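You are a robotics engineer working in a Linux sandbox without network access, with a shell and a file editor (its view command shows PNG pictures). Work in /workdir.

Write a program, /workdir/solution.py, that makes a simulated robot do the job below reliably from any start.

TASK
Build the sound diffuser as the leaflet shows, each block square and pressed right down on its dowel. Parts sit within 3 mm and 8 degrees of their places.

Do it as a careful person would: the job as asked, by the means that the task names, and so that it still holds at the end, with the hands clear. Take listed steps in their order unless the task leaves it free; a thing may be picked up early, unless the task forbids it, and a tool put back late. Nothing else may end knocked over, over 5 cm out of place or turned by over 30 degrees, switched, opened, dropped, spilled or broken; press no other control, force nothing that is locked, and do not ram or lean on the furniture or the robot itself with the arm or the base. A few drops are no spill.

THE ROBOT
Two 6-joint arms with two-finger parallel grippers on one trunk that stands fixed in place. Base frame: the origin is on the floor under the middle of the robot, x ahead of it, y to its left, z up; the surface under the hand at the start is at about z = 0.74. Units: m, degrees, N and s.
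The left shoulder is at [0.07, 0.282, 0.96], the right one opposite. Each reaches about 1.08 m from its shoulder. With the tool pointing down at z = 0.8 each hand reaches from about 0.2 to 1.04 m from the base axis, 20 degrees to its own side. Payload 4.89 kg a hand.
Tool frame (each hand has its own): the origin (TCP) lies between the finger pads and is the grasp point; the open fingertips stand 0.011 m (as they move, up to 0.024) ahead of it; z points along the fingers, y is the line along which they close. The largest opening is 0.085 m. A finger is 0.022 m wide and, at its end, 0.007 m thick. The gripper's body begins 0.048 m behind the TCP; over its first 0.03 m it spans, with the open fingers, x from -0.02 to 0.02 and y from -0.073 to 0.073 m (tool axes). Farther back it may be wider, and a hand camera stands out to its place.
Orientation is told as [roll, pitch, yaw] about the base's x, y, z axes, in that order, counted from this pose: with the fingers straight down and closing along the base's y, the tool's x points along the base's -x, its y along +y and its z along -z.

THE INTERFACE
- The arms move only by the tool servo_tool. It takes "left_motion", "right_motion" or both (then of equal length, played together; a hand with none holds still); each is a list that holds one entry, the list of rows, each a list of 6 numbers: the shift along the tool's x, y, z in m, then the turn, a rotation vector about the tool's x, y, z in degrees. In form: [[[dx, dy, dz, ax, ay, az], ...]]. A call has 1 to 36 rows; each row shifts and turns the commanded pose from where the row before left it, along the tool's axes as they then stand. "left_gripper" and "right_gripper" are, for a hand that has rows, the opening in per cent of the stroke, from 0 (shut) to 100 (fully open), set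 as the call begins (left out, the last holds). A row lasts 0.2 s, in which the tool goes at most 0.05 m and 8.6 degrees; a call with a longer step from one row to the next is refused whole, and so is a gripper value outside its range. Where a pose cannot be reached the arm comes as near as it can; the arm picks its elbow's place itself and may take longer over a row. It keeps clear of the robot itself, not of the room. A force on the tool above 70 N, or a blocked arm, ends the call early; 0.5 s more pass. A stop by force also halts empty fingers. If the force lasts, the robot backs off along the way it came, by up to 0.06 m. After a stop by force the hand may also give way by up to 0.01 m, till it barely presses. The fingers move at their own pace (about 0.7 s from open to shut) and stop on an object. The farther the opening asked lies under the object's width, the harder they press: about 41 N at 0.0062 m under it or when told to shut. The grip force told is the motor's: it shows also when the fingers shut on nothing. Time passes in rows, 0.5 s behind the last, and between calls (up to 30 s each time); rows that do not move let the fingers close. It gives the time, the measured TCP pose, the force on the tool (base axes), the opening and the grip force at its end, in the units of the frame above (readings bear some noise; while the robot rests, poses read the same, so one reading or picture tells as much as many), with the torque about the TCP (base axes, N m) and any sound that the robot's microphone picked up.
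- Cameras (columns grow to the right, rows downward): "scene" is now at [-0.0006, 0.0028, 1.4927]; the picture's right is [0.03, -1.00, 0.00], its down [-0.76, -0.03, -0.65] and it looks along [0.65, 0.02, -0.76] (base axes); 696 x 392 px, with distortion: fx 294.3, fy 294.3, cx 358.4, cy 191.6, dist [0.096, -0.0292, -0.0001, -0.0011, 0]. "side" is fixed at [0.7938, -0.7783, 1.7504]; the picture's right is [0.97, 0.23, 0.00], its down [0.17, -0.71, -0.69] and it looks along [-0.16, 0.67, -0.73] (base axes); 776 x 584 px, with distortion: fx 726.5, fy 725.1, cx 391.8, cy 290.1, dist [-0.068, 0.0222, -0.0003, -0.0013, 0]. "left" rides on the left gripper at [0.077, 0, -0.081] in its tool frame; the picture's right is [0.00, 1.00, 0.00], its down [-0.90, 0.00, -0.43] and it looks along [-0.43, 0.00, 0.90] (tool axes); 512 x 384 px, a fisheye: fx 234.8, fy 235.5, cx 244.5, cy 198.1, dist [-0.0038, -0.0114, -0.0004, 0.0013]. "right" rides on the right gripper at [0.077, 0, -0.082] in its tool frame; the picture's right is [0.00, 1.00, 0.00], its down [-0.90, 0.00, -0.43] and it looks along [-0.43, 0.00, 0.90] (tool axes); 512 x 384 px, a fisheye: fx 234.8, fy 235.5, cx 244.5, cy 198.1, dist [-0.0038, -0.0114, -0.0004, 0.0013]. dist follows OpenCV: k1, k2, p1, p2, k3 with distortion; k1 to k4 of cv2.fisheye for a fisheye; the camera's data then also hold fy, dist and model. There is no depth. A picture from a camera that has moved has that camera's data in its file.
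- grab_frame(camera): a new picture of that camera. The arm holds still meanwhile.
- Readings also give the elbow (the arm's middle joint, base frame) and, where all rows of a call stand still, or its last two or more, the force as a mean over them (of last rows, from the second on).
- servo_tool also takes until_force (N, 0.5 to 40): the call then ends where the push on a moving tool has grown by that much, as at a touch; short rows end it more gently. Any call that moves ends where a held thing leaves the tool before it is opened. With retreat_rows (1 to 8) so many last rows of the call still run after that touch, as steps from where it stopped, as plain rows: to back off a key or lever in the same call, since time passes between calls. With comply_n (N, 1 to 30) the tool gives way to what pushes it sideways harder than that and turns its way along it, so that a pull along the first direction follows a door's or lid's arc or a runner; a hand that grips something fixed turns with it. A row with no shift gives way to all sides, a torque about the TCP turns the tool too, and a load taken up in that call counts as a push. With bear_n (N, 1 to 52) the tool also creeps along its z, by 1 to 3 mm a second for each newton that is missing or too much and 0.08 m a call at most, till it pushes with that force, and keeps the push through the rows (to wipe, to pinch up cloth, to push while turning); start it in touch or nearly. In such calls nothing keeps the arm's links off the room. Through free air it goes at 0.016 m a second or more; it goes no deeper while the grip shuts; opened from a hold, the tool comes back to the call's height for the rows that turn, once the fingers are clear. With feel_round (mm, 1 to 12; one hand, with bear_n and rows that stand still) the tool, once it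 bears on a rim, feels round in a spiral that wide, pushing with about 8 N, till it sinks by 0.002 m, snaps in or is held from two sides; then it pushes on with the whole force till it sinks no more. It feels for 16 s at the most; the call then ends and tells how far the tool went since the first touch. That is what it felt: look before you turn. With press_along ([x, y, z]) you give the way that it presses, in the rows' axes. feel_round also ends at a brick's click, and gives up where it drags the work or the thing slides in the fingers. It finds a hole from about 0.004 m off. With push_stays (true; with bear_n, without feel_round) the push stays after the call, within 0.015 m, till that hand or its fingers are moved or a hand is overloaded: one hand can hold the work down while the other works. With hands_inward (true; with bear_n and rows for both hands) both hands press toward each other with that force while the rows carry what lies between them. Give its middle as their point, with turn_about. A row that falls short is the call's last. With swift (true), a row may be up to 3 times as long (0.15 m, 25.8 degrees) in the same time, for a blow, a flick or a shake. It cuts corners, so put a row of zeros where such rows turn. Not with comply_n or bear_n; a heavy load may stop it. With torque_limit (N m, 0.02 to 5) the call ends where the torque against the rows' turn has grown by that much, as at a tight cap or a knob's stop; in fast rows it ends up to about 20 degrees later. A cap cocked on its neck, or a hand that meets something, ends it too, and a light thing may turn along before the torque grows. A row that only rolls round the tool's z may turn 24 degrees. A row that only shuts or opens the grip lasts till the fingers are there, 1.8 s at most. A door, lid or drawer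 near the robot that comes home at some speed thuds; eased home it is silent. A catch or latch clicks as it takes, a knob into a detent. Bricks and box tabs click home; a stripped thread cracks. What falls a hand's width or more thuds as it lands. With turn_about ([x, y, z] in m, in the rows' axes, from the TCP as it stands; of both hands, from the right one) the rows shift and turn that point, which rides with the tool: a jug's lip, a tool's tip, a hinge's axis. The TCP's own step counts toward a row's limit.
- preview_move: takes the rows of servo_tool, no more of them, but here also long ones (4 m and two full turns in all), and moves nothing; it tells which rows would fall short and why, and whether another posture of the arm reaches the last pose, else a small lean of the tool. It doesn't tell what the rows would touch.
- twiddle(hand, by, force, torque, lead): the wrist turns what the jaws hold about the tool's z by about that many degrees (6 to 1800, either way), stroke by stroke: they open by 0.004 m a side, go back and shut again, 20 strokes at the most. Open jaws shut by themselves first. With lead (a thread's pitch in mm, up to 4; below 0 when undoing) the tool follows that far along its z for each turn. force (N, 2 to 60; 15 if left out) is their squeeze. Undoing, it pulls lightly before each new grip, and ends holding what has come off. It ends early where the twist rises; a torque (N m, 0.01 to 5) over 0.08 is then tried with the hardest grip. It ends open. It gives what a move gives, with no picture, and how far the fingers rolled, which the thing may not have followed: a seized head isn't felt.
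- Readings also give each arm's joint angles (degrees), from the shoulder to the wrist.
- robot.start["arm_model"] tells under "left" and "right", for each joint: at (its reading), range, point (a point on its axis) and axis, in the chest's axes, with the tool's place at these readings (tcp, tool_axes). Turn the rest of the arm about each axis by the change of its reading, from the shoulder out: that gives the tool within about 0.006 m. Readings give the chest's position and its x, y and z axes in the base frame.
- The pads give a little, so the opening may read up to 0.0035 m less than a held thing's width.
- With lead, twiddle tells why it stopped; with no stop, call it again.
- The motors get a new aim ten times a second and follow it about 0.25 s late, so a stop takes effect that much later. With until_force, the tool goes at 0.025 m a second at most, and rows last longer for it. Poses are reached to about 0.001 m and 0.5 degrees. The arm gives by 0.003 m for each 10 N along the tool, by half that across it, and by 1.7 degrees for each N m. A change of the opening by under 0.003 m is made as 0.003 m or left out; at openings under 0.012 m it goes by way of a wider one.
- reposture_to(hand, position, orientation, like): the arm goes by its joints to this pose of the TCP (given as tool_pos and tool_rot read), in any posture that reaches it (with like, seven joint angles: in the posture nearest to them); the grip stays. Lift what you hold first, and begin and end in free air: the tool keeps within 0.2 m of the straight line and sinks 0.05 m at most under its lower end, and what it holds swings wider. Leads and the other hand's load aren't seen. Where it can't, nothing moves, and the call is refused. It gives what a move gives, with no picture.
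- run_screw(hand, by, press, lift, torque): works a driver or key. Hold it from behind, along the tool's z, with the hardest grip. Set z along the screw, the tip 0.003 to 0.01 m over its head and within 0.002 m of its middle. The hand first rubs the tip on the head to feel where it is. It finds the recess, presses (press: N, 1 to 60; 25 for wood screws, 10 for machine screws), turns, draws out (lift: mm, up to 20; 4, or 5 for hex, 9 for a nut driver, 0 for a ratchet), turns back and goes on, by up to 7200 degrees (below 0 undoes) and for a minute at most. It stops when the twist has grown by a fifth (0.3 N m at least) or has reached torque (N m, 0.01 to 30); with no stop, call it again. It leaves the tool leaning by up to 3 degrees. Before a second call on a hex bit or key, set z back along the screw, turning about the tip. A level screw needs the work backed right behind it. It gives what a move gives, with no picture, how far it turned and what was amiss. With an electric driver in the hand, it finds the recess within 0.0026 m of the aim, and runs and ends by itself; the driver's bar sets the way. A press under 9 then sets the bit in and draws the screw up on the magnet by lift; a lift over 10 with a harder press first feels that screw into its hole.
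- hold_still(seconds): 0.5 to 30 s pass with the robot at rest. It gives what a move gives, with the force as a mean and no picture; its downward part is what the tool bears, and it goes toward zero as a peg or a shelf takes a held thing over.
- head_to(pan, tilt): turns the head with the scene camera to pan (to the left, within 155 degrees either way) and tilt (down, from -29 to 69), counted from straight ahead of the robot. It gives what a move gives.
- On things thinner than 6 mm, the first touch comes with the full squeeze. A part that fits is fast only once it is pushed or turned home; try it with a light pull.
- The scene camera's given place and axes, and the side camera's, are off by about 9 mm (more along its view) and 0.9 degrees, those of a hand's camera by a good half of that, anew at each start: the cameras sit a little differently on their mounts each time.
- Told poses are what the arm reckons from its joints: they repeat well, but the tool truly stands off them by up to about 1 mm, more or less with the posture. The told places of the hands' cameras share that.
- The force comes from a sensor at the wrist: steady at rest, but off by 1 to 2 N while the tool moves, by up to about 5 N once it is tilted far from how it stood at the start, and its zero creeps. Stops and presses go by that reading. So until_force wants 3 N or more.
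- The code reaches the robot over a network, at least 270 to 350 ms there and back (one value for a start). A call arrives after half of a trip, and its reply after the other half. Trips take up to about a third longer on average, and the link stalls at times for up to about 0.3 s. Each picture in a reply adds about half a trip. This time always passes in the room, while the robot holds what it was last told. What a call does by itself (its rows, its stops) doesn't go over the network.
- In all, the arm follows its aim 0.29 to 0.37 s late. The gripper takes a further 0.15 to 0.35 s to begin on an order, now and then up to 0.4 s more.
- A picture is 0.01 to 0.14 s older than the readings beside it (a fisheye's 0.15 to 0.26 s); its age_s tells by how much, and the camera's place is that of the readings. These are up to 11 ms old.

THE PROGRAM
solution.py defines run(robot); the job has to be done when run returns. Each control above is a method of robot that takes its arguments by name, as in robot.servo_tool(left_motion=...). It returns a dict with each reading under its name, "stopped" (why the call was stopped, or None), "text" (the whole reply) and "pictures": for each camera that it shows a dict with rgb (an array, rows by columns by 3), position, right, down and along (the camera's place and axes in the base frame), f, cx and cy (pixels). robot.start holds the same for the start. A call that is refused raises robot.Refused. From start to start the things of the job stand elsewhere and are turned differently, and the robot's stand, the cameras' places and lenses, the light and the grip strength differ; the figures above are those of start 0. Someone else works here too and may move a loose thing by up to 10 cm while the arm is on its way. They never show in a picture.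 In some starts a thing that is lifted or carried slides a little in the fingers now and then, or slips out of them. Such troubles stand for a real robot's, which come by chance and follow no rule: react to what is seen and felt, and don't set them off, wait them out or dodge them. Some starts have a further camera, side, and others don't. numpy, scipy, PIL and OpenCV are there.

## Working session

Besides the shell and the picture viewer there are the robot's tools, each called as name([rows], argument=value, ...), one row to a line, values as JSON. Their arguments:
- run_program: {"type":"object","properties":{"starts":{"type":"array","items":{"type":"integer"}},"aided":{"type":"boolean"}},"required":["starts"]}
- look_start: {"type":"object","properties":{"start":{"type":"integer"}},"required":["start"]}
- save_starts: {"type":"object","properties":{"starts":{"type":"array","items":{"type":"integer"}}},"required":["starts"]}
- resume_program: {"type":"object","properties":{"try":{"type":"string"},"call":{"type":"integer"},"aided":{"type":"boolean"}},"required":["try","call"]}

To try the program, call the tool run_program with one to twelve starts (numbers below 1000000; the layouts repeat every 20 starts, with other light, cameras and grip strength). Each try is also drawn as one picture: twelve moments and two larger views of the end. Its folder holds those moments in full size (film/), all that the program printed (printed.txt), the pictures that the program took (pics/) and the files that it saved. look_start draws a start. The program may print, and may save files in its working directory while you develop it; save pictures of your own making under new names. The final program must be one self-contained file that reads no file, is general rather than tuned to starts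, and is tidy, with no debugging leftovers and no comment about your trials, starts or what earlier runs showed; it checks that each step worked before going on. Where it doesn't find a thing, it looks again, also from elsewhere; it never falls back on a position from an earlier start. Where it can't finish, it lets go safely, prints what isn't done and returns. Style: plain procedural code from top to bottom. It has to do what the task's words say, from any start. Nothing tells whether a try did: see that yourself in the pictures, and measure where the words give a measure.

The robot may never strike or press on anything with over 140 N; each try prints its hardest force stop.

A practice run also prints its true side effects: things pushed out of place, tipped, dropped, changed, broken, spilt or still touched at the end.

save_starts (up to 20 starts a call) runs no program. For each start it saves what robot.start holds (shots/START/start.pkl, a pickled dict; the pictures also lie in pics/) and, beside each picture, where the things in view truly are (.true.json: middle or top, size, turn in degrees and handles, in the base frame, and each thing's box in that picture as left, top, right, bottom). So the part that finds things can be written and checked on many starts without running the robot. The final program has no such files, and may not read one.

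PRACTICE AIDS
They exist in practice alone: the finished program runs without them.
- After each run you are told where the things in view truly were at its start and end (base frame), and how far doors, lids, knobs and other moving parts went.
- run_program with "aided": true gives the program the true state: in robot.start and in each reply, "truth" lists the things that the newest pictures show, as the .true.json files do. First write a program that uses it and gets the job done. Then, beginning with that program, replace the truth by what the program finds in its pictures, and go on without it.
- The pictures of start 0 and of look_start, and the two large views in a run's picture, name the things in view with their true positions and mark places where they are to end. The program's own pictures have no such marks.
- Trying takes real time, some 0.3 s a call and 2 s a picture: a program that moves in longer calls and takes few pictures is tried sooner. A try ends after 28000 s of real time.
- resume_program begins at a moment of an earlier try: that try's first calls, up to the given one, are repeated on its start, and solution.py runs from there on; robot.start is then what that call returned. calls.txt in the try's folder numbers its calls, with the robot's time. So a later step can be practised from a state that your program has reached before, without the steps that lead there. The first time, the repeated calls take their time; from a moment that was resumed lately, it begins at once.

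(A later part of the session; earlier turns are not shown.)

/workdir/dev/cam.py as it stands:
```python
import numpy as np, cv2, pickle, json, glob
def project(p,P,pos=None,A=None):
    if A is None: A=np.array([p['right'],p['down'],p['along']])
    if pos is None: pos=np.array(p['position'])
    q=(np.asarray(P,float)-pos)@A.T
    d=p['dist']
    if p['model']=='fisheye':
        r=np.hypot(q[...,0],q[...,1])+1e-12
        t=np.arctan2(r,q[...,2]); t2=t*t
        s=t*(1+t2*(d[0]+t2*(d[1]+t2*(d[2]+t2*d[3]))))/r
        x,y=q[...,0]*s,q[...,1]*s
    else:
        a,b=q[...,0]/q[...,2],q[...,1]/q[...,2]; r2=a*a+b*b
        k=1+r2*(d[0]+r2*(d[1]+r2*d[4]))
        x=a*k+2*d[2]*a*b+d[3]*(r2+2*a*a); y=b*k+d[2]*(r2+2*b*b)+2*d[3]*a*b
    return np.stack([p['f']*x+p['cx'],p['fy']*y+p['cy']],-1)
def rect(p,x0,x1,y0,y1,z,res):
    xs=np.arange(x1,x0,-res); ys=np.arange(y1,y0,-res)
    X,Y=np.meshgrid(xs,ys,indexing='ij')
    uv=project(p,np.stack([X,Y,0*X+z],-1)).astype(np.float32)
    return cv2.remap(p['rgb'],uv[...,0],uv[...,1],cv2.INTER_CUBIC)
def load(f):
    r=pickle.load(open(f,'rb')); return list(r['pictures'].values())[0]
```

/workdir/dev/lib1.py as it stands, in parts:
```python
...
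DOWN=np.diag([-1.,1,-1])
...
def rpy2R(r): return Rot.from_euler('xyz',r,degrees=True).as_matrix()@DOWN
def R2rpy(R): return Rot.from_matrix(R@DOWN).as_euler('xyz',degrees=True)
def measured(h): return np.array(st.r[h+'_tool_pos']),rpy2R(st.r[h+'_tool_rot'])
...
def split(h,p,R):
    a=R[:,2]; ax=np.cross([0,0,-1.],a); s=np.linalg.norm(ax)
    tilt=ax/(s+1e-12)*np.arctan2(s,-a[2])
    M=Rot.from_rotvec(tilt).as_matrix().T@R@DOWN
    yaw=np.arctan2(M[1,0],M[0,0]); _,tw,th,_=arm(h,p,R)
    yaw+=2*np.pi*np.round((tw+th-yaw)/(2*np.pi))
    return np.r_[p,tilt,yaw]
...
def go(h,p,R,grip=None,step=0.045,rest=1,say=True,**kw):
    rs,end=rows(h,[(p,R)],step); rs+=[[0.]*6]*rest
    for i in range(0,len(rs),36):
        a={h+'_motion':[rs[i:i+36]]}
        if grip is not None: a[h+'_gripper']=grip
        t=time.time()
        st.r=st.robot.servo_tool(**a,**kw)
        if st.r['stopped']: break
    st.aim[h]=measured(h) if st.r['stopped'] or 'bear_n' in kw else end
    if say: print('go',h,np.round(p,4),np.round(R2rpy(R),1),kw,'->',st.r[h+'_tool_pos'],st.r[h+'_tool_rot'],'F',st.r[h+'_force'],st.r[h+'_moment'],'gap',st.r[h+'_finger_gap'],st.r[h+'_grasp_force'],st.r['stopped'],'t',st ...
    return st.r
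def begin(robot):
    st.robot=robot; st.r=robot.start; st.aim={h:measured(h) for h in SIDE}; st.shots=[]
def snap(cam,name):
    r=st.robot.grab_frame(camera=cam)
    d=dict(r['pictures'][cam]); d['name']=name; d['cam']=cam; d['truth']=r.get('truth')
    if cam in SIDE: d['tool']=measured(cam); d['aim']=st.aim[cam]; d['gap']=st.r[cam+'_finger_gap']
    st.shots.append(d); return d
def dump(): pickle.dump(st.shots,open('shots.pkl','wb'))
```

View /workdir/dev/a.png

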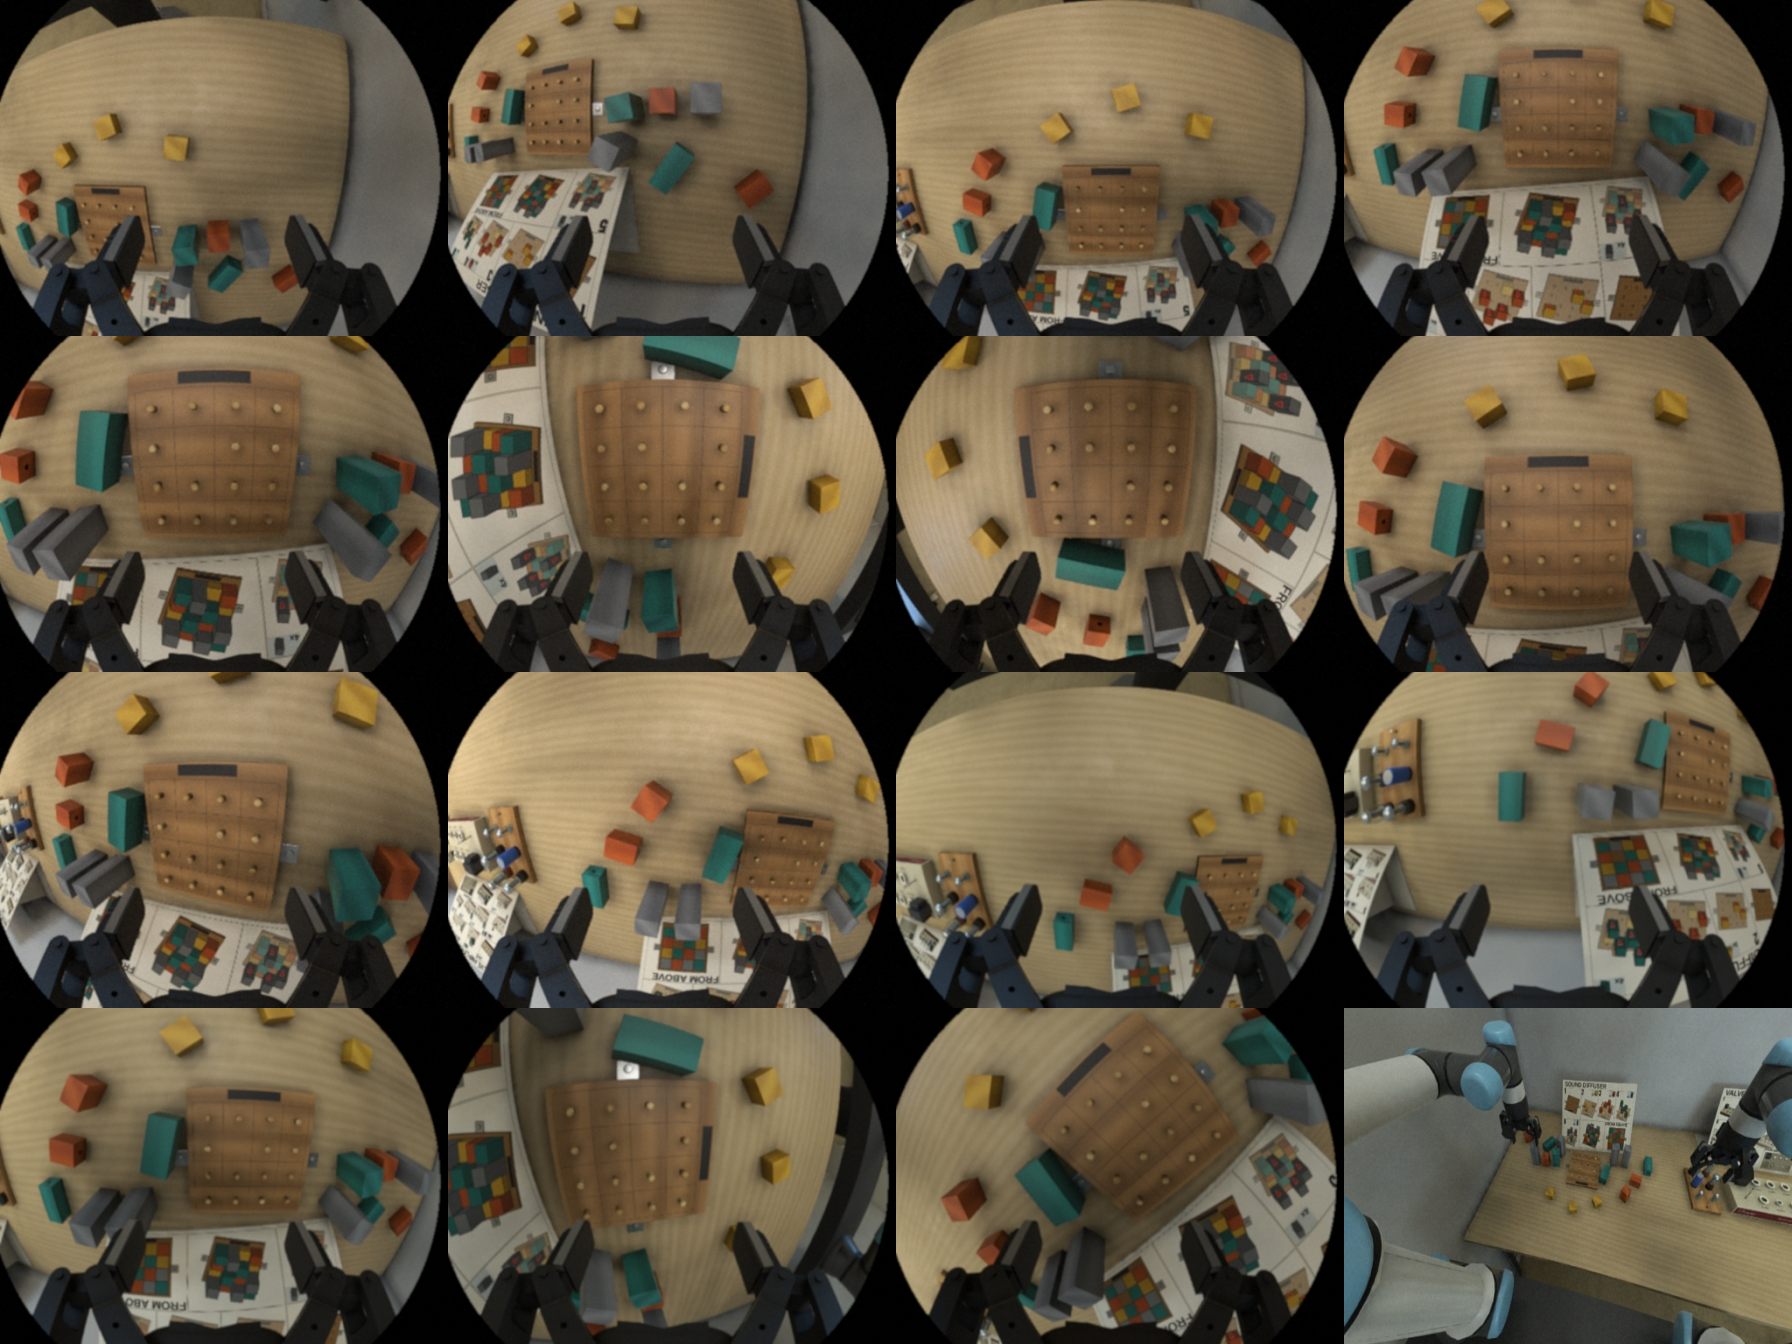

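```bash
cd /workdir; cat > dev/cal.py <<'E'
import sys; sys.path.insert(0,'dev')
import numpy as np, cv2, pickle
from scipy.spatial.transform import Rotation as Rot
from scipy.optimize import least_squares
from scipy.ndimage import gaussian_filter1d
from cam import project
np.set_printoptions(precision=2,suppress=True,linewidth=200)
def rz(a): return Rot.from_rotvec([0,0,a]).as_matrix()
N=np.array([[0,1,0],[-0.9026,0,-0.4305],[-0.4305,0,0.9026]]); M0=np.array([0.077,0,-0.0815])
MODE=sys.argv[1] if len(sys.argv)>1 else 'cam'
def campose(d,m):
    if MODE=='cam': A=np.array([d['right'],d['down'],d['along']]); u,_,v=np.linalg.svd(A); A=u@v; pos=np.array(d['position'])
    else:
        p,R=d[MODE]; A=N@R.T; pos=p+R@M0
    return pos+A.T@m[:3], Rot.from_rotvec(m[3:6]).as_matrix()@A
def proj(d,m,P): return project(d,P,*campose(d,m))
def samp(im,uv):
    sh=uv.shape[:-1]; uv=uv.reshape(sh[0],-1,2).astype(np.float32)
    return cv2.remap(im,uv[...,0],uv[...,1],cv2.INTER_LINEAR).reshape(sh+im.shape[2:])
def bw(b,q): return q@rz(b[3]).T+b[:3]
G=np.arange(-0.08,0.081,0.04); H=np.arange(-0.07,0.071,0.02)
seg=[((g,h,0),(0,1,0),0.009,0) for g in G for h in H]+[((h,g,0),(1,0,0),0.009,0) for g in G for h in H]
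for h in (-0.024,-0.008,0.008,0.024): seg+=[((-0.097,h,0),(0,1,0),0.007,1),((-0.085,h,0),(0,-1,0),0.007,1)]
seg+=[((-0.091,0.035,0),(1,0,0),0.003,1),((-0.091,-0.035,0),(-1,0,0),0.003,1)]
Q=np.array([s[0] for s in seg],float); T=np.array([s[1] for s in seg],float); HL=np.array([s[2] for s in seg]); K=np.array([s[3] for s in seg])
NN=np.cross([0,0,1],T)
def coarse(d,m,b):
    res=0.001; g=res*np.arange(-130,131); A,B=np.meshgrid(g,g,indexing='ij')
    L=np.log(samp(d['lum'],proj(d,m,bw(b,np.stack([A,B,0*A],-1))))+5)
    s=cv2.GaussianBlur(L,(0,0),0.8)
    rx=np.clip(cv2.GaussianBlur(L,(0,0),sigmaX=0.8,sigmaY=3)-s,-.08,.08); ry=np.clip(cv2.GaussianBlur(L,(0,0),sigmaX=3,sigmaY=0.8)-s,-.08,.08)
    dark=np.clip(cv2.GaussianBlur(L,(0,0),8)-s,-.3,.3)
    A,B=A[20:-20,20:-20],B[20:-20,20:-20]; best=(-9,)
    for yaw in np.radians(np.arange(-3,3.1,1)):
        a=A*np.cos(yaw)+B*np.sin(yaw); c=-A*np.sin(yaw)+B*np.cos(yaw); ins=(abs(a)<0.083)&(abs(c)<0.083)
        f=lambda v:(ins*np.exp(-0.5*(((v+0.02)%0.04-0.02)/0.001)**2)).astype(np.float32)
        st=((abs(a+0.091)<0.006)&(abs(c)<0.035)).astype(np.float32)
        sc=sum(cv2.matchTemplate(i,t/t.sum(),cv2.TM_CCORR)*w for i,t,w in ((rx,f(a),1),(ry,f(c),1),(dark,st,0.3)))
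        i,j=np.unravel_index(sc.argmax(),sc.shape)
        if sc[i,j]>best[0]: best=(sc[i,j],(i-20)*res,(j-20)*res,yaw)
    q=np.array([[x,y,0] for x in (-.06,.06) for y in (-.06,.06)]*2)
    uv=proj(d,m,bw(b,q@rz(best[3]).T+[best[1],best[2],0]))
    return q,uv,np.repeat(np.eye(2),4,0),np.full(8,0.5),np.zeros((8,3))
def fine(d,m,b,rng):
    t=np.linspace(-1,1,15); o=np.arange(-7,7.01,0.25)
    P=Q[:,None]+T[:,None]*(HL[:,None]*t)[...,None]
    uv=proj(d,m,bw(b,P)); tv=uv[:,-1]-uv[:,0]; n=np.stack([-tv[:,1],tv[:,0]],1); n/=np.linalg.norm(n,axis=1)[:,None]
    n*=np.sign(((proj(d,m,bw(b,Q+0.001*NN))-uv[:,7])*n).sum(1))[:,None]
    pr=samp(d['lum'],uv[:,:,None]+n[:,None,None]*o[:,None]).mean(1)
    pr=pr/(pr.mean(1,keepdims=True)+3)
    r=np.where(K[:,None]==0,gaussian_filter1d(pr,4,axis=1,order=2)*16,gaussian_filter1d(pr,4,axis=1,order=1)*4)
    k=np.where(abs(o)<=rng,r,-9).argmax(1); i=np.arange(len(k))
    a,c,e=r[i,k-1],r[i,k],r[i,k+1]
    ok=(c>=a)&(c>=e)&(c>np.where(K==0,0.008,0.06))&((c<0.12)|(K==1))
    off=o[k]+0.25*0.5*(a-e)/np.minimum(a-2*c+e,-1e-9)
    w=np.clip(c/0.025,0.3,1.0)
    return Q[ok],(uv[:,7]+n*off[:,None])[ok],n[ok],w[ok],(NN*K[:,None])[ok]
def calib(ds,b,fixb=False,say=True):
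    for d in ds: d['lum']=d['rgb'][...,:2].astype(np.float32).mean(-1)
    x=np.r_[np.zeros(6),b,0,1]; b0=np.array(b)
    for it,rng in enumerate((0,3,1.5,1.5)):
        obs=[coarse(d,x[:6],x[6:10]) if it==0 else fine(d,x[:6],x[6:10],rng) for d in ds]
        def per(x): return [((proj(d,x[:6],bw(x[6:10],q*x[11]+g*x[10]))-uv)*n).sum(1)*w for d,(q,uv,n,w,g) in zip(ds,obs)]
        def f(x): return np.r_[np.concatenate(per(x))/0.3,x[:3]/0.005,x[3:6]/0.01,(x[6:10]-b0)/(np.array([.02,.02,.005,.1]) if not fixb else 0.0005),x[10]/0.0005,(x[11]-1)/SC]
        s=least_squares(f,x,loss='soft_l1' if it<2 else 'cauchy',x_scale=0.001); x=s.x
    sd=np.sqrt(np.diag(np.linalg.inv(s.jac.T@s.jac)))
    if say:
        print(' m',x[:3]*1000,np.degrees(x[3:6]),'b',x[6:9]*1000,'%.2f'%np.degrees(x[9]),'bias %.2f sc %.4f'%(x[10]*1000,x[11]),'sd',sd[[0,1,2,6,7,8]]*1000)
        print('   ',[(len(r),round(float(np.median(abs(r)))*1.48,2)) for r in per(x)])
    return x
SC=0.00001
if __name__=='__main__':
  for s in (0,3,8,12,7,15):
    sh=pickle.load(open(f'runs/003_start{s}/shots.pkl','rb'))
    B=sh[0]['B']; print(s)
    x=calib([d for d in sh if d['cam']=='left' and d['name'][0]=='c'],[B[0],B[1],0.752,0])
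    x=calib([d for d in sh if d['cam']=='right' and d['name'][0]=='c'],[B[0],B[1],0.752,0])
E
for m in cam tool; do echo $m; python3 dev/cal.py $m; done
```

```text
cam
0
 m [5.3  2.48 1.78] [ 0.04 -0.12 -0.39] b [668.29  89.12 753.06] -0.12 bias 0.32 sc 1.0000 sd [0.22 0.24 0.16 0.04 0.04 0.19]
    [(89, 0.24), (90, 0.23), (89, 0.19), (84, 0.19), (87, 0.24), (89, 0.28)]
 m [ -1.9    5.2  -12.72] [-0.32  0.43  0.28] b [667.    90.11 755.43] -0.02 bias 0.17 sc 1.0000 sd [1.3  1.77 3.58 0.85 0.13 3.98]
    [(76, 0.16), (85, 0.15), (90, 0.14)]
3
 m [ 1.07  4.64 -1.49] [ 0.08  0.16 -0.43] b [767.68 190.66 753.08] -0.01 bias 0.29 sc 1.0000 sd [0.22 0.24 0.15 0.04 0.04 0.17]
    [(85, 0.24), (90, 0.27), (89, 0.2), (89, 0.19), (86, 0.25), (90, 0.21)]
 m [-18.85  -2.7   -0.82] [ 0.05 -3.47  6.76] b [755.53 192.58 739.56] 7.48 bias 0.29 sc 1.0000 sd [1.51 1.51 2.05 1.09 0.45 2.07]
    [(70, 0.17), (34, 0.27), (78, 0.16)]
8
 m [ 0.35 -1.93  2.37] [-0.06  0.16 -0.25] b [668.33  90.1  752.64] -0.11 bias 0.20 sc 1.0000 sd [0.22 0.24 0.16 0.04 0.04 0.19]
    [(81, 0.19), (90, 0.18), (90, 0.17), (85, 0.18), (88, 0.29), (89, 0.22)]
 m [-0.44 -0.71  0.28] [0.36 0.06 1.1 ] b [666.41  89.68 752.78] 0.56 bias 0.14 sc 1.0000 sd [0.9  1.29 2.42 0.59 0.13 2.71]
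    [(80, 0.15), (87, 0.12), (90, 0.13)]
12
 m [-2.64 -4.82  3.31] [-0.07  0.15  0.07] b [617.64 139.14 752.08] 0.13 bias 0.26 sc 1.0000 sd [0.19 0.21 0.15 0.03 0.04 0.16]
    [(83, 0.18), (90, 0.18), (90, 0.18), (90, 0.16), (89, 0.28), (90, 0.21)]
 m [-2.29  2.82 -6.75] [ 0.36 -0.18 -0.24] b [616.68 139.88 751.07] -0.39 bias 0.31 sc 1.0000 sd [0.9  1.28 2.55 0.61 0.1  2.84]
    [(90, 0.23), (88, 0.12), (90, 0.12)]
7
 m [2.69 0.06 6.26] [-0.47 -0.34  0.19] b [668.12  90.3  752.33] 0.18 bias 0.26 sc 1.0000 sd [0.21 0.19 0.13 0.03 0.04 0.14]
    [(89, 0.16), (90, 0.23), (89, 0.13), (88, 0.19), (88, 0.11), (89, 0.17)]
 m [ 5.24  6.83 -0.06] [ 0.53  0.07 -0.54] b [667.72  89.63 757.73] -0.34 bias 0.22 sc 1.0000 sd [1.   1.54 2.94 0.77 0.11 3.3 ]
    [(88, 0.23), (85, 0.15), (90, 0.15)]
15
 m [-3.53  3.44 12.72] [ 0.09 -0.22 -0.41] b [766.86  91.64 751.66] -0.04 bias 0.42 sc 1.0000 sd [0.17 0.19 0.14 0.03 0.03 0.16]
    [(89, 0.17), (90, 0.25), (90, 0.16), (89, 0.15), (87, 0.27), (90, 0.27)]
 m [ 1.06  0.32 10.45] [-0.   -0.16  0.07] b [767.3   89.83 754.17] 0.01 bias 0.16 sc 1.0000 sd [0.58 0.73 1.15 0.38 0.13 1.34]
    [(87, 0.11), (88, 0.12), (90, 0.1)]
tool
0
 m [5.33 1.58 1.83] [ 0.21 -0.15 -0.17] b [667.09  89.73 752.13] 0.14 bias 0.28 sc 1.0000 sd [0.22 0.23 0.15 0.04 0.04 0.17]
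    [(89, 0.22), (90, 0.24), (89, 0.15), (84, 0.17), (87, 0.26), (89, 0.24)]
 m [ -1.72   4.82 -10.93] [-0.45  0.46  0.49] b [666.96  90.29 752.73] 0.20 bias 0.22 sc 1.0000 sd [1.23 1.7  3.37 0.82 0.14 3.74]
    [(76, 0.19), (84, 0.14), (90, 0.17)]
3
 m [ 0.96  3.88 -1.35] [ 0.25  0.08 -0.37] b [767.12 189.58 752.01] -0.01 bias 0.35 sc 1.0000 sd [0.22 0.24 0.16 0.04 0.04 0.17]
    [(85, 0.26), (90, 0.23), (89, 0.19), (89, 0.24), (86, 0.26), (90, 0.24)]
 m [-8.03  3.07  0.71] [-0.43  0.08  0.51] b [767.64 181.6  752.03] 0.09 bias -0.00 sc 1.0000 sd [0.99 1.37 1.93 0.85 0.48 2.29]
    [(36, 0.17), (40, 0.33), (37, 0.35)]
8
 m [ 0.47 -1.98  2.22] [-0.03  0.2  -0.16] b [667.06  89.89 752.29] -0.00 bias 0.20 sc 1.0000 sd [0.23 0.23 0.16 0.04 0.05 0.17]
    [(81, 0.22), (90, 0.19), (90, 0.24), (85, 0.18), (88, 0.25), (88, 0.16)]
 m [-0.07  0.6  -2.39] [0.39 0.09 0.86] b [666.9   90.26 755.13] 0.36 bias 0.15 sc 1.0000 sd [1.03 1.47 2.8  0.69 0.13 3.14]
    [(80, 0.15), (87, 0.12), (90, 0.13)]
12
 m [-2.24 -4.83  2.86] [0.   0.24 0.  ] b [616.73 139.63 752.23] -0.03 bias 0.28 sc 1.0000 sd [0.19 0.2  0.15 0.03 0.04 0.17]
    [(82, 0.15), (90, 0.15), (90, 0.17), (90, 0.17), (89, 0.27), (90, 0.2)]
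 m [-2.45  3.73 -7.42] [ 0.39 -0.24 -0.03] b [617.26 139.77 751.33] -0.27 bias 0.35 sc 1.0000 sd [0.87 1.21 2.41 0.57 0.1  2.68]
    [(90, 0.2), (88, 0.13), (90, 0.12)]
7
 m [3.2  0.23 5.91] [-0.48 -0.22  0.21] b [666.61  89.87 752.  ] 0.15 bias 0.27 sc 1.0000 sd [0.19 0.18 0.12 0.03 0.03 0.14]
    [(89, 0.13), (90, 0.19), (89, 0.13), (88, 0.16), (88, 0.08), (89, 0.2)]
 m [5.18 5.86 2.37] [ 0.43  0.04 -0.1 ] b [667.47  90.03 754.12] 0.08 bias 0.19 sc 1.0000 sd [0.82 1.21 2.31 0.6  0.1  2.58]
    [(88, 0.19), (85, 0.14), (90, 0.13)]
15
 m [-4.24  3.32 13.01] [ 0.13 -0.41 -0.24] b [766.47  90.24 750.87] 0.21 bias 0.36 sc 1.0000 sd [0.17 0.19 0.15 0.03 0.04 0.16]
    [(88, 0.2), (90, 0.2), (90, 0.22), (89, 0.18), (87, 0.31), (90, 0.21)]
 m [ 0.02 -0.33 12.07] [-0.16 -0.51  0.53] b [766.12  90.61 751.41] 0.59 bias 0.24 sc 1.0000 sd [0.62 0.77 1.2  0.42 0.15 1.4 ]
    [(87, 0.15), (88, 0.13), (90, 0.13)]
```

```bash
cd /workdir; sed -i "s/if say: print('go'/if say: log('go'/" dev/lib1.py; cat >> dev/lib1.py <<'E'
def log(*a): print(*a,file=open('log.txt','a'))
E
cat dev/lib1.py dev/cam.py > solution.py; cat >> solution.py <<'E'
def run(robot):
    begin(robot); h='left'
    R=rpy2R([0,0,22]); 
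    go(h,[0.558,0.21,0.9],R,grip=70)
    snap(h,'pre')
    go(h,[0.558,0.21,0.774],R)
    snap(h,'open')
    go(h,[0.558,0.21,0.774],R,grip=0,rest=6)
    log(st.r['text'])
    snap(h,'held')
    go(h,[0.558,0.21,0.85],R)
    R=DOWN
    go(h,[0.607,0.11,0.85],R)
    snap(h,'hover')
    z0=0.786
    for off in (0.005,0.004,0.003,0.002,0.001,0):
        p=np.array([0.607+off,0.11,z0])
        log('--- off',off)
        go(h,p+[0,0,0.02],R,rest=2)
        r=go(h,p+[0,0,-0.004],R,step=0.002,until_force=4,rest=0)
        log(r['text'][-300:] if off==0.005 else '')
        go(h,p+[0,0,-0.008],R,step=0.002,until_force=10,rest=0)
        if off<0.0035:
            go(h,p+[0,0,-0.015],R,step=0.002,until_force=10,rest=0)
            go(h,p+[0,0,-0.015],R,step=0.002,until_force=10,rest=0)
        st.r=robot.hold_still(seconds=0.5); log('still',st.r['left_tool_pos'],st.r['left_force'],st.r['left_moment'],[k for k in st.r if 'sound' in k or 'hear' in k])
        snap(h,'off%g'%off)
        q=st.aim[h][0]
        go(h,q+[0,0,0.004],R,step=0.002)
        go(h,q+[0,0,0.008],R,step=0.002)
        go(h,q+[0,0,0.012],R,step=0.002)
        go(h,q+[0,0,0.025],R,step=0.005)
    dump()
E
```

```text
(no output)
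```

run_program(starts=[0], aided=true)

```text
start 0: the program ran to its end; ended at 109 s after 71 calls; force stops 0; side effects: diffuser is still touched; picture: runs/004_start0/film.png
truly, at the start (base frame, m): yellow diffuser block middle [0.558, 0.21, 0.755], turned -68.0 degrees; yellow diffuser block middle [0.493, 0.056, 0.755], turned -134.0 degrees; yellow diffuser block middle [0.442, 0.207, 0.755], turned -104.0 degrees; orange diffuser block middle [0.656, 0.33, 0.767], turned -104.0 degrees; orange diffuser block middle [0.576, -0.168, 0.767], turned -64.0 degrees; orange diffuser block middle [0.711, 0.414, 0.759], turned -109.0 degrees; orange diffuser block middle [0.656, -0.186, 0.759], turned -125.0 degrees; teal diffuser block middle [0.874, 0.379, 0.759], turned 15.0 degrees; teal diffuser block middle [0.844, -0.16, 0.759], turned 151.0 degrees; teal diffuser block middle [0.667, 0.241, 0.759], turned 166.0 degrees; teal diffuser block middle [0.646, -0.077, 0.78], turned -97.0 degrees; grey diffuser block middle [0.738, 0.247, 0.792], turned -93.0 degrees; grey diffuser block middle [0.73, -0.03, 0.759], turned 11.0 degrees; grey diffuser block middle [0.736, 0.309, 0.792], turned -108.0 degrees; grey diffuser block middle [0.743, -0.116, 0.792], turned -113.0 degrees; diffuser leaflet middle [0.914, 0.111, 0.873], turned -93.0 degrees
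truly, at the end (base frame, m): yellow diffuser block middle [0.607, 0.11, 0.796], turned -90.0 degrees; yellow diffuser block middle [0.493, 0.056, 0.755], turned -134.0 degrees; yellow diffuser block middle [0.442, 0.207, 0.755], turned -104.0 degrees; orange diffuser block middle [0.656, 0.33, 0.767], turned -104.0 degrees; orange diffuser block middle [0.576, -0.168, 0.767], turned -64.0 degrees; orange diffuser block middle [0.711, 0.414, 0.759], turned -109.0 degrees; orange diffuser block middle [0.656, -0.186, 0.759], turned -125.0 degrees; teal diffuser block middle [0.874, 0.379, 0.759], turned 15.0 degrees; teal diffuser block middle [0.844, -0.16, 0.759], turned 151.0 degrees; teal diffuser block middle [0.667, 0.241, 0.759], turned 166.0 degrees; teal diffuser block middle [0.646, -0.077, 0.78], turned -97.0 degrees; grey diffuser block middle [0.738, 0.247, 0.792], turned -93.0 degrees; grey diffuser block middle [0.73, -0.03, 0.759], turned 11.0 degrees; grey diffuser block middle [0.736, 0.309, 0.792], turned -108.0 degrees; grey diffuser block middle [0.743, -0.116, 0.792], turned -113.0 degrees; diffuser leaflet middle [0.914, 0.111, 0.873], turned -93.0 degrees
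```

```bash
cd /workdir; d=$(ls -d runs/* | tail -1); cut -c1-230 $d/log.txt | grep -v "^right\|^chest\|^head\|elbow\|joint"
```

```text
go left [0.558 0.21  0.9  ] [ 0.  0. 22.] {} -> [0.5578, 0.2096, 0.8994] [0.3, 0.1, 22.1] F [0.3, 0.0, 0.8] [0.0, 0.04, 0.0] gap 0.0592 0.0 None t 2.0 0.7
go left [0.558 0.21  0.774] [ 0.  0. 22.] {} -> [0.5581, 0.2098, 0.7741] [0.2, 0.1, 22.1] F [-0.2, -0.2, 0.2] [0.01, -0.03, 0.01] gap 0.0592 0.2 None t 4.1 0.6
go left [0.558 0.21  0.774] [ 0.  0. 22.] {} -> [0.5581, 0.2099, 0.7741] [0.2, 0.1, 22.1] F [-0.1, -0.1, -0.1] [0.01, -0.01, 0.01] gap 0.0384 39.8 None t 7.5 1.4
time: 7.5
left_tool_pos: [0.5581, 0.2099, 0.7741]
left_tool_rot: [0.2, 0.1, 22.1]
left_force: [-0.1, -0.1, -0.1]
left_mean force: [-0.04, -0.02, 0.01]
left_moment: [0.01, -0.01, 0.01]
left_finger_gap: 0.0384
left_grasp_force: 39.8
go left [0.558 0.21  0.85 ] [ 0.  0. 22.] {} -> [0.5585, 0.2096, 0.8502] [0.2, 0.1, 22.1] F [0.7, 0.4, -0.1] [-0.06, 0.09, -0.01] gap 0.0384 39.7 None t 9.5 1.0
go left [0.607 0.11  0.85 ] [0. 0. 0.] {} -> [0.6071, 0.1095, 0.8499] [0.0, -0.3, 0.0] F [-0.2, 0.3, 0.0] [-0.04, -0.03, 0.01] gap 0.0384 39.6 None t 11.2 1.1
--- off 0.005
go left [0.612 0.11  0.806] [0. 0. 0.] {} -> [0.6122, 0.11, 0.8055] [0.0, -0.3, 0.1] F [0.2, 0.5, -0.2] [-0.08, 0.03, 0.0] gap 0.0384 40.5 None t 13.1 1.1
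go left [0.612 0.11  0.782] [0. 0. 0.] {'until_force': 4} -> [0.6125, 0.11, 0.7983] [0.0, -0.3, 0.1] F [0.1, 0.1, 0.8] [-0.03, 0.0, 0.0] gap 0.0384 40.2 stopped in row 7 (left hand): the force on the tool changed by as much as was
0.0, -150.0]
stopped in row 7 (left hand): the force on the tool changed by as much as was asked; the commanded pose now lies on the row's line, as far along as the tool got
go left [0.612 0.11  0.778] [0. 0. 0.] {'until_force': 10} -> [0.6126, 0.1099, 0.7983] [0.1, -0.1, 0.0] F [0.0, 0.2, 1.1] [-0.05, 0.03, 0.02] gap 0.0384 40.2 stopped in row 4 (left hand): the force on the tool changed by as much a
still [0.6125, 0.1099, 0.7983] [0.0, -0.1, 0.4] [0.0, 0.02, 0.02] []
go left [0.6126 0.1099 0.8023] [0. 0. 0.] {} -> [0.6124, 0.1096, 0.8022] [0.1, -0.1, 0.0] F [0.5, 0.2, -0.4] [-0.04, 0.06, 0.0] gap 0.0384 40.5 None t 20.5 1.0
go left [0.6126 0.1099 0.8063] [0. 0. 0.] {} -> [0.6126, 0.1098, 0.8058] [0.1, -0.1, 0.0] F [0.3, 0.3, -0.6] [-0.05, 0.04, -0.01] gap 0.0384 39.7 None t 22.2 0.9
go left [0.6126 0.1099 0.8103] [0. 0. 0.] {} -> [0.6124, 0.1096, 0.8098] [0.1, -0.1, 0.0] F [0.5, -0.4, -0.7] [0.03, 0.05, -0.01] gap 0.0384 40.4 None t 23.9 0.9
go left [0.6126 0.1099 0.8233] [0. 0. 0.] {} -> [0.6122, 0.1097, 0.8228] [0.0, 0.3, 0.0] F [0.5, 0.7, -1.6] [-0.12, 0.07, -0.01] gap 0.0384 40.0 None t 25.6 1.2
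--- off 0.004
go left [0.611 0.11  0.806] [0. 0. 0.] {} -> [0.6108, 0.1097, 0.8051] [0.0, 0.3, 0.0] F [1.1, 0.2, -0.6] [-0.04, 0.15, 0.01] gap 0.0384 40.3 None t 27.0 0.8
go left [0.611 0.11  0.782] [0. 0. 0.] {'until_force': 4} -> [0.6107, 0.1097, 0.7982] [0.0, 0.3, 0.0] F [0.4, 0.2, 0.7] [-0.04, 0.05, 0.0] gap 0.0384 40.3 stopped in row 7 (left hand): the force on the tool changed by as much as w

go left [0.611 0.11  0.778] [0. 0. 0.] {'until_force': 10} -> [0.6107, 0.1096, 0.7982] [0.0, 0.4, 0.0] F [0.7, 0.3, 0.5] [-0.07, 0.07, 0.0] gap 0.0384 40.3 stopped in row 4 (left hand): the force on the tool changed by as much as 
still [0.6107, 0.1097, 0.7982] [0.2, 0.4, -0.2] [-0.05, 0.03, 0.0] []
go left [0.6107 0.1096 0.8022] [0. 0. 0.] {} -> [0.6107, 0.1097, 0.802] [0.0, -0.1, 0.0] F [0.0, 0.3, 0.0] [-0.04, -0.01, -0.01] gap 0.0384 39.8 None t 34.3 1.0
go left [0.6107 0.1096 0.8062] [0. 0. 0.] {} -> [0.6105, 0.1098, 0.8058] [0.0, -0.1, 0.0] F [-0.3, 0.2, -0.5] [-0.02, -0.05, -0.02] gap 0.0384 40.1 None t 36.0 1.2
go left [0.6107 0.1096 0.8102] [0. 0. 0.] {} -> [0.6105, 0.1097, 0.8095] [0.0, -0.2, 0.0] F [0.6, 0.1, -0.7] [-0.01, 0.08, -0.02] gap 0.0384 40.1 None t 37.7 0.9
go left [0.6107 0.1096 0.8232] [0. 0. 0.] {} -> [0.6107, 0.1097, 0.8221] [0.0, -0.2, 0.0] F [0.4, 0.0, 0.1] [0.01, 0.05, 0.0] gap 0.0384 40.5 None t 39.4 1.0
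--- off 0.003
go left [0.61  0.11  0.806] [0. 0. 0.] {} -> [0.6101, 0.1104, 0.805] [0.0, -0.1, 0.0] F [0.4, -0.2, -0.3] [0.02, 0.06, 0.0] gap 0.0384 39.7 None t 40.9 1.2
go left [0.61  0.11  0.782] [0. 0. 0.] {'until_force': 4} -> [0.6105, 0.1102, 0.7982] [0.0, -0.2, 0.0] F [-0.4, 0.1, 1.0] [-0.03, -0.07, 0.0] gap 0.0384 40.4 stopped in row 7 (left hand): the force on the tool changed by as much a

go left [0.61  0.11  0.778] [0. 0. 0.] {'until_force': 10} -> [0.6103, 0.1102, 0.7982] [0.0, -0.1, 0.0] F [-0.6, 0.2, 0.4] [-0.05, -0.09, -0.01] gap 0.0384 39.6 stopped in row 4 (left hand): the force on the tool changed by as muc
go left [0.61  0.11  0.771] [0. 0. 0.] {'until_force': 10} -> [0.6104, 0.1102, 0.7982] [0.0, -0.2, 0.0] F [-0.1, -0.1, 1.0] [0.0, -0.07, 0.0] gap 0.0384 40.1 stopped in row 4 (left hand): the force on the tool changed by as much a
go left [0.61  0.11  0.771] [0. 0. 0.] {'until_force': 10} -> [0.6104, 0.1102, 0.7982] [0.1, -0.2, 0.0] F [-0.1, 0.1, 1.7] [-0.03, -0.03, -0.01] gap 0.0384 40.0 stopped in row 4 (left hand): the force on the tool changed by as muc
still [0.6103, 0.1102, 0.7982] [-0.4, 0.2, 0.5] [-0.02, -0.05, 0.0] []
go left [0.6104 0.1102 0.8022] [0. 0. 0.] {} -> [0.6105, 0.1103, 0.802] [0.0, -0.1, 0.0] F [-0.3, 0.2, -0.1] [-0.03, -0.06, -0.01] gap 0.0384 40.0 None t 51.5 1.1
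go left [0.6104 0.1102 0.8062] [0. 0. 0.] {} -> [0.6101, 0.1103, 0.8057] [0.0, -0.1, 0.0] F [0.5, 0.0, -0.8] [0.0, 0.07, -0.01] gap 0.0384 40.1 None t 53.2 1.3
go left [0.6104 0.1102 0.8102] [0. 0. 0.] {} -> [0.6103, 0.1103, 0.8096] [0.0, -0.2, 0.0] F [0.5, 0.3, 0.1] [-0.05, 0.05, -0.01] gap 0.0384 40.2 None t 54.9 0.9
go left [0.6104 0.1102 0.8232] [0. 0. 0.] {} -> [0.6101, 0.1103, 0.8222] [0.0, -0.2, 0.0] F [0.1, 0.9, -0.6] [-0.14, 0.01, -0.01] gap 0.0384 40.2 None t 56.6 1.0
--- off 0.002
go left [0.609 0.11  0.806] [0. 0. 0.] {} -> [0.6083, 0.1103, 0.8053] [0.0, -0.1, 0.0] F [0.8, 0.4, 0.3] [-0.07, 0.09, 0.0] gap 0.0384 40.0 None t 58.1 1.1
go left [0.609 0.11  0.782] [0. 0. 0.] {'until_force': 4} -> [0.6076, 0.1098, 0.7965] [0.1, 0.1, 0.0] F [-3.3, 0.0, 1.4] [0.01, 0.07, 0.0] gap 0.0384 40.1 stopped in row 7 (left hand): the force on the tool changed by as much as w

go left [0.609 0.11  0.778] [0. 0. 0.] {'until_force': 10} -> [0.6076, 0.1098, 0.7909] [0.1, 0.5, 0.0] F [-3.5, -0.2, 1.3] [0.01, -0.01, 0.01] gap 0.0384 39.9 stopped in row 7 (left hand): the force on the tool changed by as much 
go left [0.609 0.11  0.771] [0. 0. 0.] {'until_force': 10} -> [0.6074, 0.11, 0.7908] [-0.2, 0.2, 0.0] F [-3.0, -0.4, 1.1] [0.03, 0.1, 0.01] gap 0.0384 40.1 stopped in row 4 (left hand): the force on the tool changed by as much as 
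go left [0.609 0.11  0.771] [0. 0. 0.] {'until_force': 10} -> [0.6073, 0.11, 0.7907] [-0.2, 0.1, 0.0] F [-3.0, -0.2, 1.6] [0.02, 0.11, 0.0] gap 0.0384 40.0 stopped in row 3 (left hand): the force on the tool changed by as much as 
still [0.6073, 0.11, 0.7907] [-3.2, -0.2, 2.5] [0.07, 0.17, 0.0] []
go left [0.6073 0.11   0.7947] [0. 0. 0.] {} -> [0.6074, 0.11, 0.7922] [-0.1, 0.1, 0.0] F [-5.1, 0.2, -3.0] [-0.1, 0.1, 0.0] gap 0.0384 40.5 None t 69.0 1.0
go left [0.6073 0.11   0.7987] [0. 0. 0.] {} -> [0.6089, 0.11, 0.7984] [-0.1, -0.4, 0.0] F [0.2, 0.1, -0.5] [-0.01, 0.03, -0.01] gap 0.0384 40.4 None t 70.7 1.2
go left [0.6073 0.11   0.8027] [0. 0. 0.] {} -> [0.6088, 0.1098, 0.8022] [-0.1, -0.4, 0.0] F [0.2, 0.1, -0.9] [-0.01, 0.03, -0.01] gap 0.0384 40.1 None t 72.4 0.9
go left [0.6073 0.11   0.8157] [0. 0. 0.] {} -> [0.6086, 0.1099, 0.8153] [-0.1, -0.4, 0.0] F [-0.2, -0.3, -1.0] [0.03, -0.05, -0.02] gap 0.0384 39.8 None t 74.1 0.9
--- off 0.001
go left [0.608 0.11  0.806] [0. 0. 0.] {} -> [0.6095, 0.1101, 0.8056] [-0.1, -0.3, 0.0] F [-0.1, 0.4, 0.0] [-0.07, -0.02, 0.01] gap 0.0384 40.7 None t 75.6 1.1
go left [0.608 0.11  0.782] [0. 0. 0.] {'until_force': 4} -> [0.6098, 0.1098, 0.7983] [-0.1, -0.3, 0.0] F [0.1, 0.1, 0.7] [-0.03, -0.01, 0.01] gap 0.0384 40.1 stopped in row 7 (left hand): the force on the tool changed by as much 

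go left [0.608 0.11  0.778] [0. 0. 0.] {'until_force': 10} -> [0.6096, 0.1099, 0.7981] [-0.1, -0.3, 0.0] F [-0.1, 0.1, -0.1] [-0.02, -0.03, 0.01] gap 0.0384 40.2 stopped in row 5 (left hand): the force on the tool changed by as mu
go left [0.608 0.11  0.771] [0. 0. 0.] {'until_force': 10} -> [0.6093, 0.1101, 0.7977] [-0.1, -0.3, 0.0] F [-0.1, 0.5, 0.3] [-0.09, 0.04, 0.0] gap 0.0384 40.1 stopped in row 4 (left hand): the force on the tool changed by as much 
go left [0.608 0.11  0.771] [0. 0. 0.] {'until_force': 10} -> [0.6089, 0.1101, 0.7972] [-0.1, -0.3, 0.0] F [-0.3, 0.0, 0.7] [-0.03, 0.08, 0.0] gap 0.0384 40.4 stopped in row 3 (left hand): the force on the tool changed by as much 
still [0.6093, 0.1101, 0.7975] [-2.6, -0.1, 0.9] [0.01, 0.07, 0.0] []
go left [0.6089 0.1101 0.8012] [0. 0. 0.] {} -> [0.6093, 0.11, 0.8012] [0.3, 0.1, 0.0] F [0.5, -0.4, -0.8] [0.05, 0.06, -0.01] gap 0.0384 40.0 None t 85.8 1.1
go left [0.6089 0.1101 0.8052] [0. 0. 0.] {} -> [0.6093, 0.11, 0.805] [0.3, 0.1, 0.0] F [0.3, 0.5, 0.0] [-0.06, 0.03, 0.0] gap 0.0384 39.9 None t 87.5 1.3
go left [0.6089 0.1101 0.8092] [0. 0. 0.] {} -> [0.6095, 0.11, 0.8089] [0.3, 0.1, 0.0] F [0.6, 0.1, -0.6] [-0.01, 0.1, -0.01] gap 0.0384 40.1 None t 89.2 1.0
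go left [0.6089 0.1101 0.8222] [0. 0. 0.] {} -> [0.6097, 0.1099, 0.8215] [0.3, 0.1, 0.0] F [0.4, -0.1, -0.9] [0.01, 0.06, -0.01] gap 0.0384 40.1 None t 90.9 1.0
--- off 0
go left [0.607 0.11  0.806] [0. 0. 0.] {} -> [0.6076, 0.1104, 0.8053] [0.3, 0.1, 0.0] F [0.1, 0.4, -0.1] [-0.07, 0.01, 0.0] gap 0.0384 40.0 None t 92.4 1.2
go left [0.607 0.11  0.782] [0. 0. 0.] {'until_force': 4} -> [0.6074, 0.1097, 0.795] [0.3, 0.1, 0.0] F [0.7, 0.1, -0.4] [-0.05, 0.11, 0.0] gap 0.0384 40.5 stopped in row 9 (left hand): the force on the tool changed by as much as w

go left [0.607 0.11  0.778] [0. 0. 0.] {'until_force': 10} -> [0.6073, 0.1097, 0.791] [0.4, 0.2, 0.0] F [0.0, -0.1, 0.7] [-0.04, 0.01, 0.01] gap 0.0384 40.4 stopped in row 6 (left hand): the force on the tool changed by as much as
go left [0.607 0.11  0.771] [0. 0. 0.] {'until_force': 10} -> [0.6073, 0.11, 0.7908] [-0.1, 0.1, 0.0] F [-0.2, 0.5, 0.8] [-0.03, 0.01, 0.0] gap 0.0384 40.5 stopped in row 4 (left hand): the force on the tool changed by as much as 
go left [0.607 0.11  0.771] [0. 0. 0.] {'until_force': 10} -> [0.6073, 0.11, 0.7907] [-0.1, 0.1, 0.0] F [-0.5, 0.4, 1.2] [-0.06, -0.04, 0.0] gap 0.0384 40.0 stopped in row 4 (left hand): the force on the tool changed by as much as
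still [0.6073, 0.11, 0.7907] [-0.2, 0.4, 0.4] [-0.04, -0.04, 0.0] []
go left [0.6073 0.11   0.7947] [0. 0. 0.] {} -> [0.6074, 0.1099, 0.7933] [-0.1, 0.1, 0.0] F [0.2, 0.7, -3.6] [-0.11, 0.04, 0.0] gap 0.0384 39.7 None t 103.7 1.1
go left [0.6073 0.11   0.7987] [0. 0. 0.] {} -> [0.6078, 0.11, 0.7983] [-0.1, 0.1, 0.0] F [-0.1, 0.1, -1.0] [-0.03, -0.03, -0.01] gap 0.0384 40.5 None t 105.3 1.3
go left [0.6073 0.11   0.8027] [0. 0. 0.] {} -> [0.6076, 0.1099, 0.8019] [-0.1, 0.1, 0.0] F [0.2, 0.2, -0.9] [-0.04, 0.02, 0.0] gap 0.0384 40.4 None t 107.0 1.0
go left [0.6073 0.11   0.8157] [0. 0. 0.] {} -> [0.6073, 0.1099, 0.815] [-0.1, 0.1, 0.0] F [0.0, 0.3, -0.8] [-0.05, -0.01, 0.0] gap 0.0384 40.2 None t 108.8 1.0
```

```bash
cd /workdir; python3 - <<'E'
s=open('dev/lib1.py').read()
s=s.replace("""    st.aim[h]=measured(h) if st.r['stopped'] or 'bear_n' in kw else end
""","""    if st.r['stopped'] or 'bear_n' in kw:
        d=end[0]-st.aim[h][0]; d=end[1][:,2] if 'bear_n' in kw else d/np.linalg.norm(d)
        st.aim[h]=(end[0]+d*(d@(measured(h)[0]-end[0])),end[1])
    else: st.aim[h]=end
""")
s=s.replace("log('go',h,np.round(p,4),np.round(R2rpy(R),1),kw,","log(np.round(p,4),np.round(R2rpy(R),1),kw or '',")
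s=s.replace("st.r['stopped'],'t',st.r['time'],round(time.time()-t,1))","(st.r['stopped'] or '')[:16],[l for l in st.r['text'].split('\\n') if not l.startswith(('left','right','time','chest','head','stopped in'))] or '','t',st.r['time'])")
open('dev/lib1.py','w').write(s)
E
cat dev/lib1.py dev/cam.py > solution.py; cat >> solution.py <<'E'
def run(robot):
    begin(robot); h='left'
    go('right',[0.45,-0.4,1.05],DOWN,say=False)
    R=rpy2R([0,0,22]); 
    go(h,[0.558,0.21,0.9],R,grip=70,say=False)
    go(h,[0.558,0.21,0.774],R,say=False)
    go(h,[0.558,0.21,0.774],R,grip=0,rest=0)
    snap(h,'held')
    go(h,[0.558,0.21,0.85],R,say=False)
    R=DOWN
    go(h,[0.607,0.11,0.82],R)
    snap(h,'hover')
    go(h,[0.607,0.11,0.78],R,step=0.004,until_force=8,rest=0)
    for f in (12,20,30,40):
        go(h,st.aim[h][0],R,bear_n=f,rest=4)
    go(h,st.aim[h][0],R,grip=62,rest=0)
    go(h,st.aim[h][0]+[0,0,0.04],R)
    go(h,st.aim[h][0],R,grip=0,rest=0)
    go(h,[0.607,0.11,0.78],R,step=0.004,until_force=8,rest=0)
    go(h,st.aim[h][0],R,bear_n=45,rest=4)
    go(h,st.aim[h][0]+[0,0,0.002],R)
    go(h,[0.607,0.11,0.9],R,say=False)
    log('orange')
    R=rpy2R([0,0,55])
    go(h,[0.656,-0.186,0.9],R,grip=70,say=False)
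    go(h,[0.656,-0.186,0.772],R,say=False)
    go(h,st.aim[h][0],R,grip=0,rest=0)
    snap(h,'heldl')
    go(h,[0.656,-0.186,0.9],R,say=False)
    R=rpy2R([0,0,-125])
    R=rpy2R([0,0,180-20])
    go(h,[0.4,0.1,0.9],rpy2R([0,0,90]),say=False)
    R=rpy2R([0,0,90])
    go(h,[0.4,0.1,0.785],R,say=False)
    go(h,[0.4,0.1,0.765],R,step=0.004,until_force=4,rest=0)
    go(h,st.aim[h][0],R,grip=70,rest=0)
    go(h,[0.4,0.1,0.85],R,say=False)
    snap(h,'laid')
    # top toward -y, hole toward +y
    Z=rz(-np.pi/2)
    R=Z@rpy2R([0,55,0]); c=np.array([0.4,0.1,0.759]); top=np.array([0,-1.,0])
    p=c+top*0.006+[0,0,0.004]
    go(h,p-0.08*R[:,2]+[0,0,0.02],R)
    snap(h,'tiltpre')
    go(h,p-0.06*R[:,2],R,say=False)
    go(h,p,R,step=0.02,until_force=6)
    go(h,p,R,grip=0,rest=0)
    snap(h,'tiltheld'); snap('side','side1')
    go(h,p+[0,0,0.05],R,say=False)
    R=Z@rpy2R([0,-35,0]); p2=np.array([0.4,0.1,0.74+0.0275+0.006])
    go(h,p2+[0,0,0.03],R)
    go(h,p2+[0,0,-0.01],R,step=0.004,until_force=4,rest=0)
    snap(h,'up'); snap('side','side2')
    go(h,st.aim[h][0],R,grip=70,rest=0)
    go(h,st.aim[h][0]-0.08*R[:,2],R,say=False)
    go(h,[0.4,0.1,0.88],DOWN,say=False)
    d=snap(h,'stood')
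    log([t for t in d['truth'] if abs(t['centre'][0]-0.4)<0.03 or abs(t['centre'][0]-0.607)<0.01])
    R=rpy2R([0,0,-90-3]); R=rpy2R([0,0,-3])
    go(h,[0.736,0.309,0.95],rpy2R([0,0,-18]),say=False)
    R=rpy2R([0,0,72])
    go(h,[0.736,0.309,0.95],R,say=False)
    go(h,[0.736,0.309,0.848],R,say=False)
    go(h,st.aim[h][0],R,grip=0,rest=0)
    snap(h,'heldg')
    go(h,[0.736,0.309,0.98],R,say=False)
    go(h,[0.607,0.07,0.98],DOWN,say=False)
    go(h,[0.607,0.07,0.9],DOWN)
    snap(h,'hoverg')
    R=DOWN
    go(h,[0.607,0.07,0.85],R,step=0.004,until_force=8,rest=0)
    go(h,[0.607,0.07,0.84],R,step=0.002,until_force=35,rest=0)
    go(h,[0.607,0.07,0.84],R,step=0.002,until_force=35,rest=0)
    go(h,st.aim[h][0],R,grip=62,rest=0)
    go(h,st.aim[h][0]+[0,0,0.06],R,say=False)
    snap(h,'end')
    dump()
E
```

```text
(no output)
```

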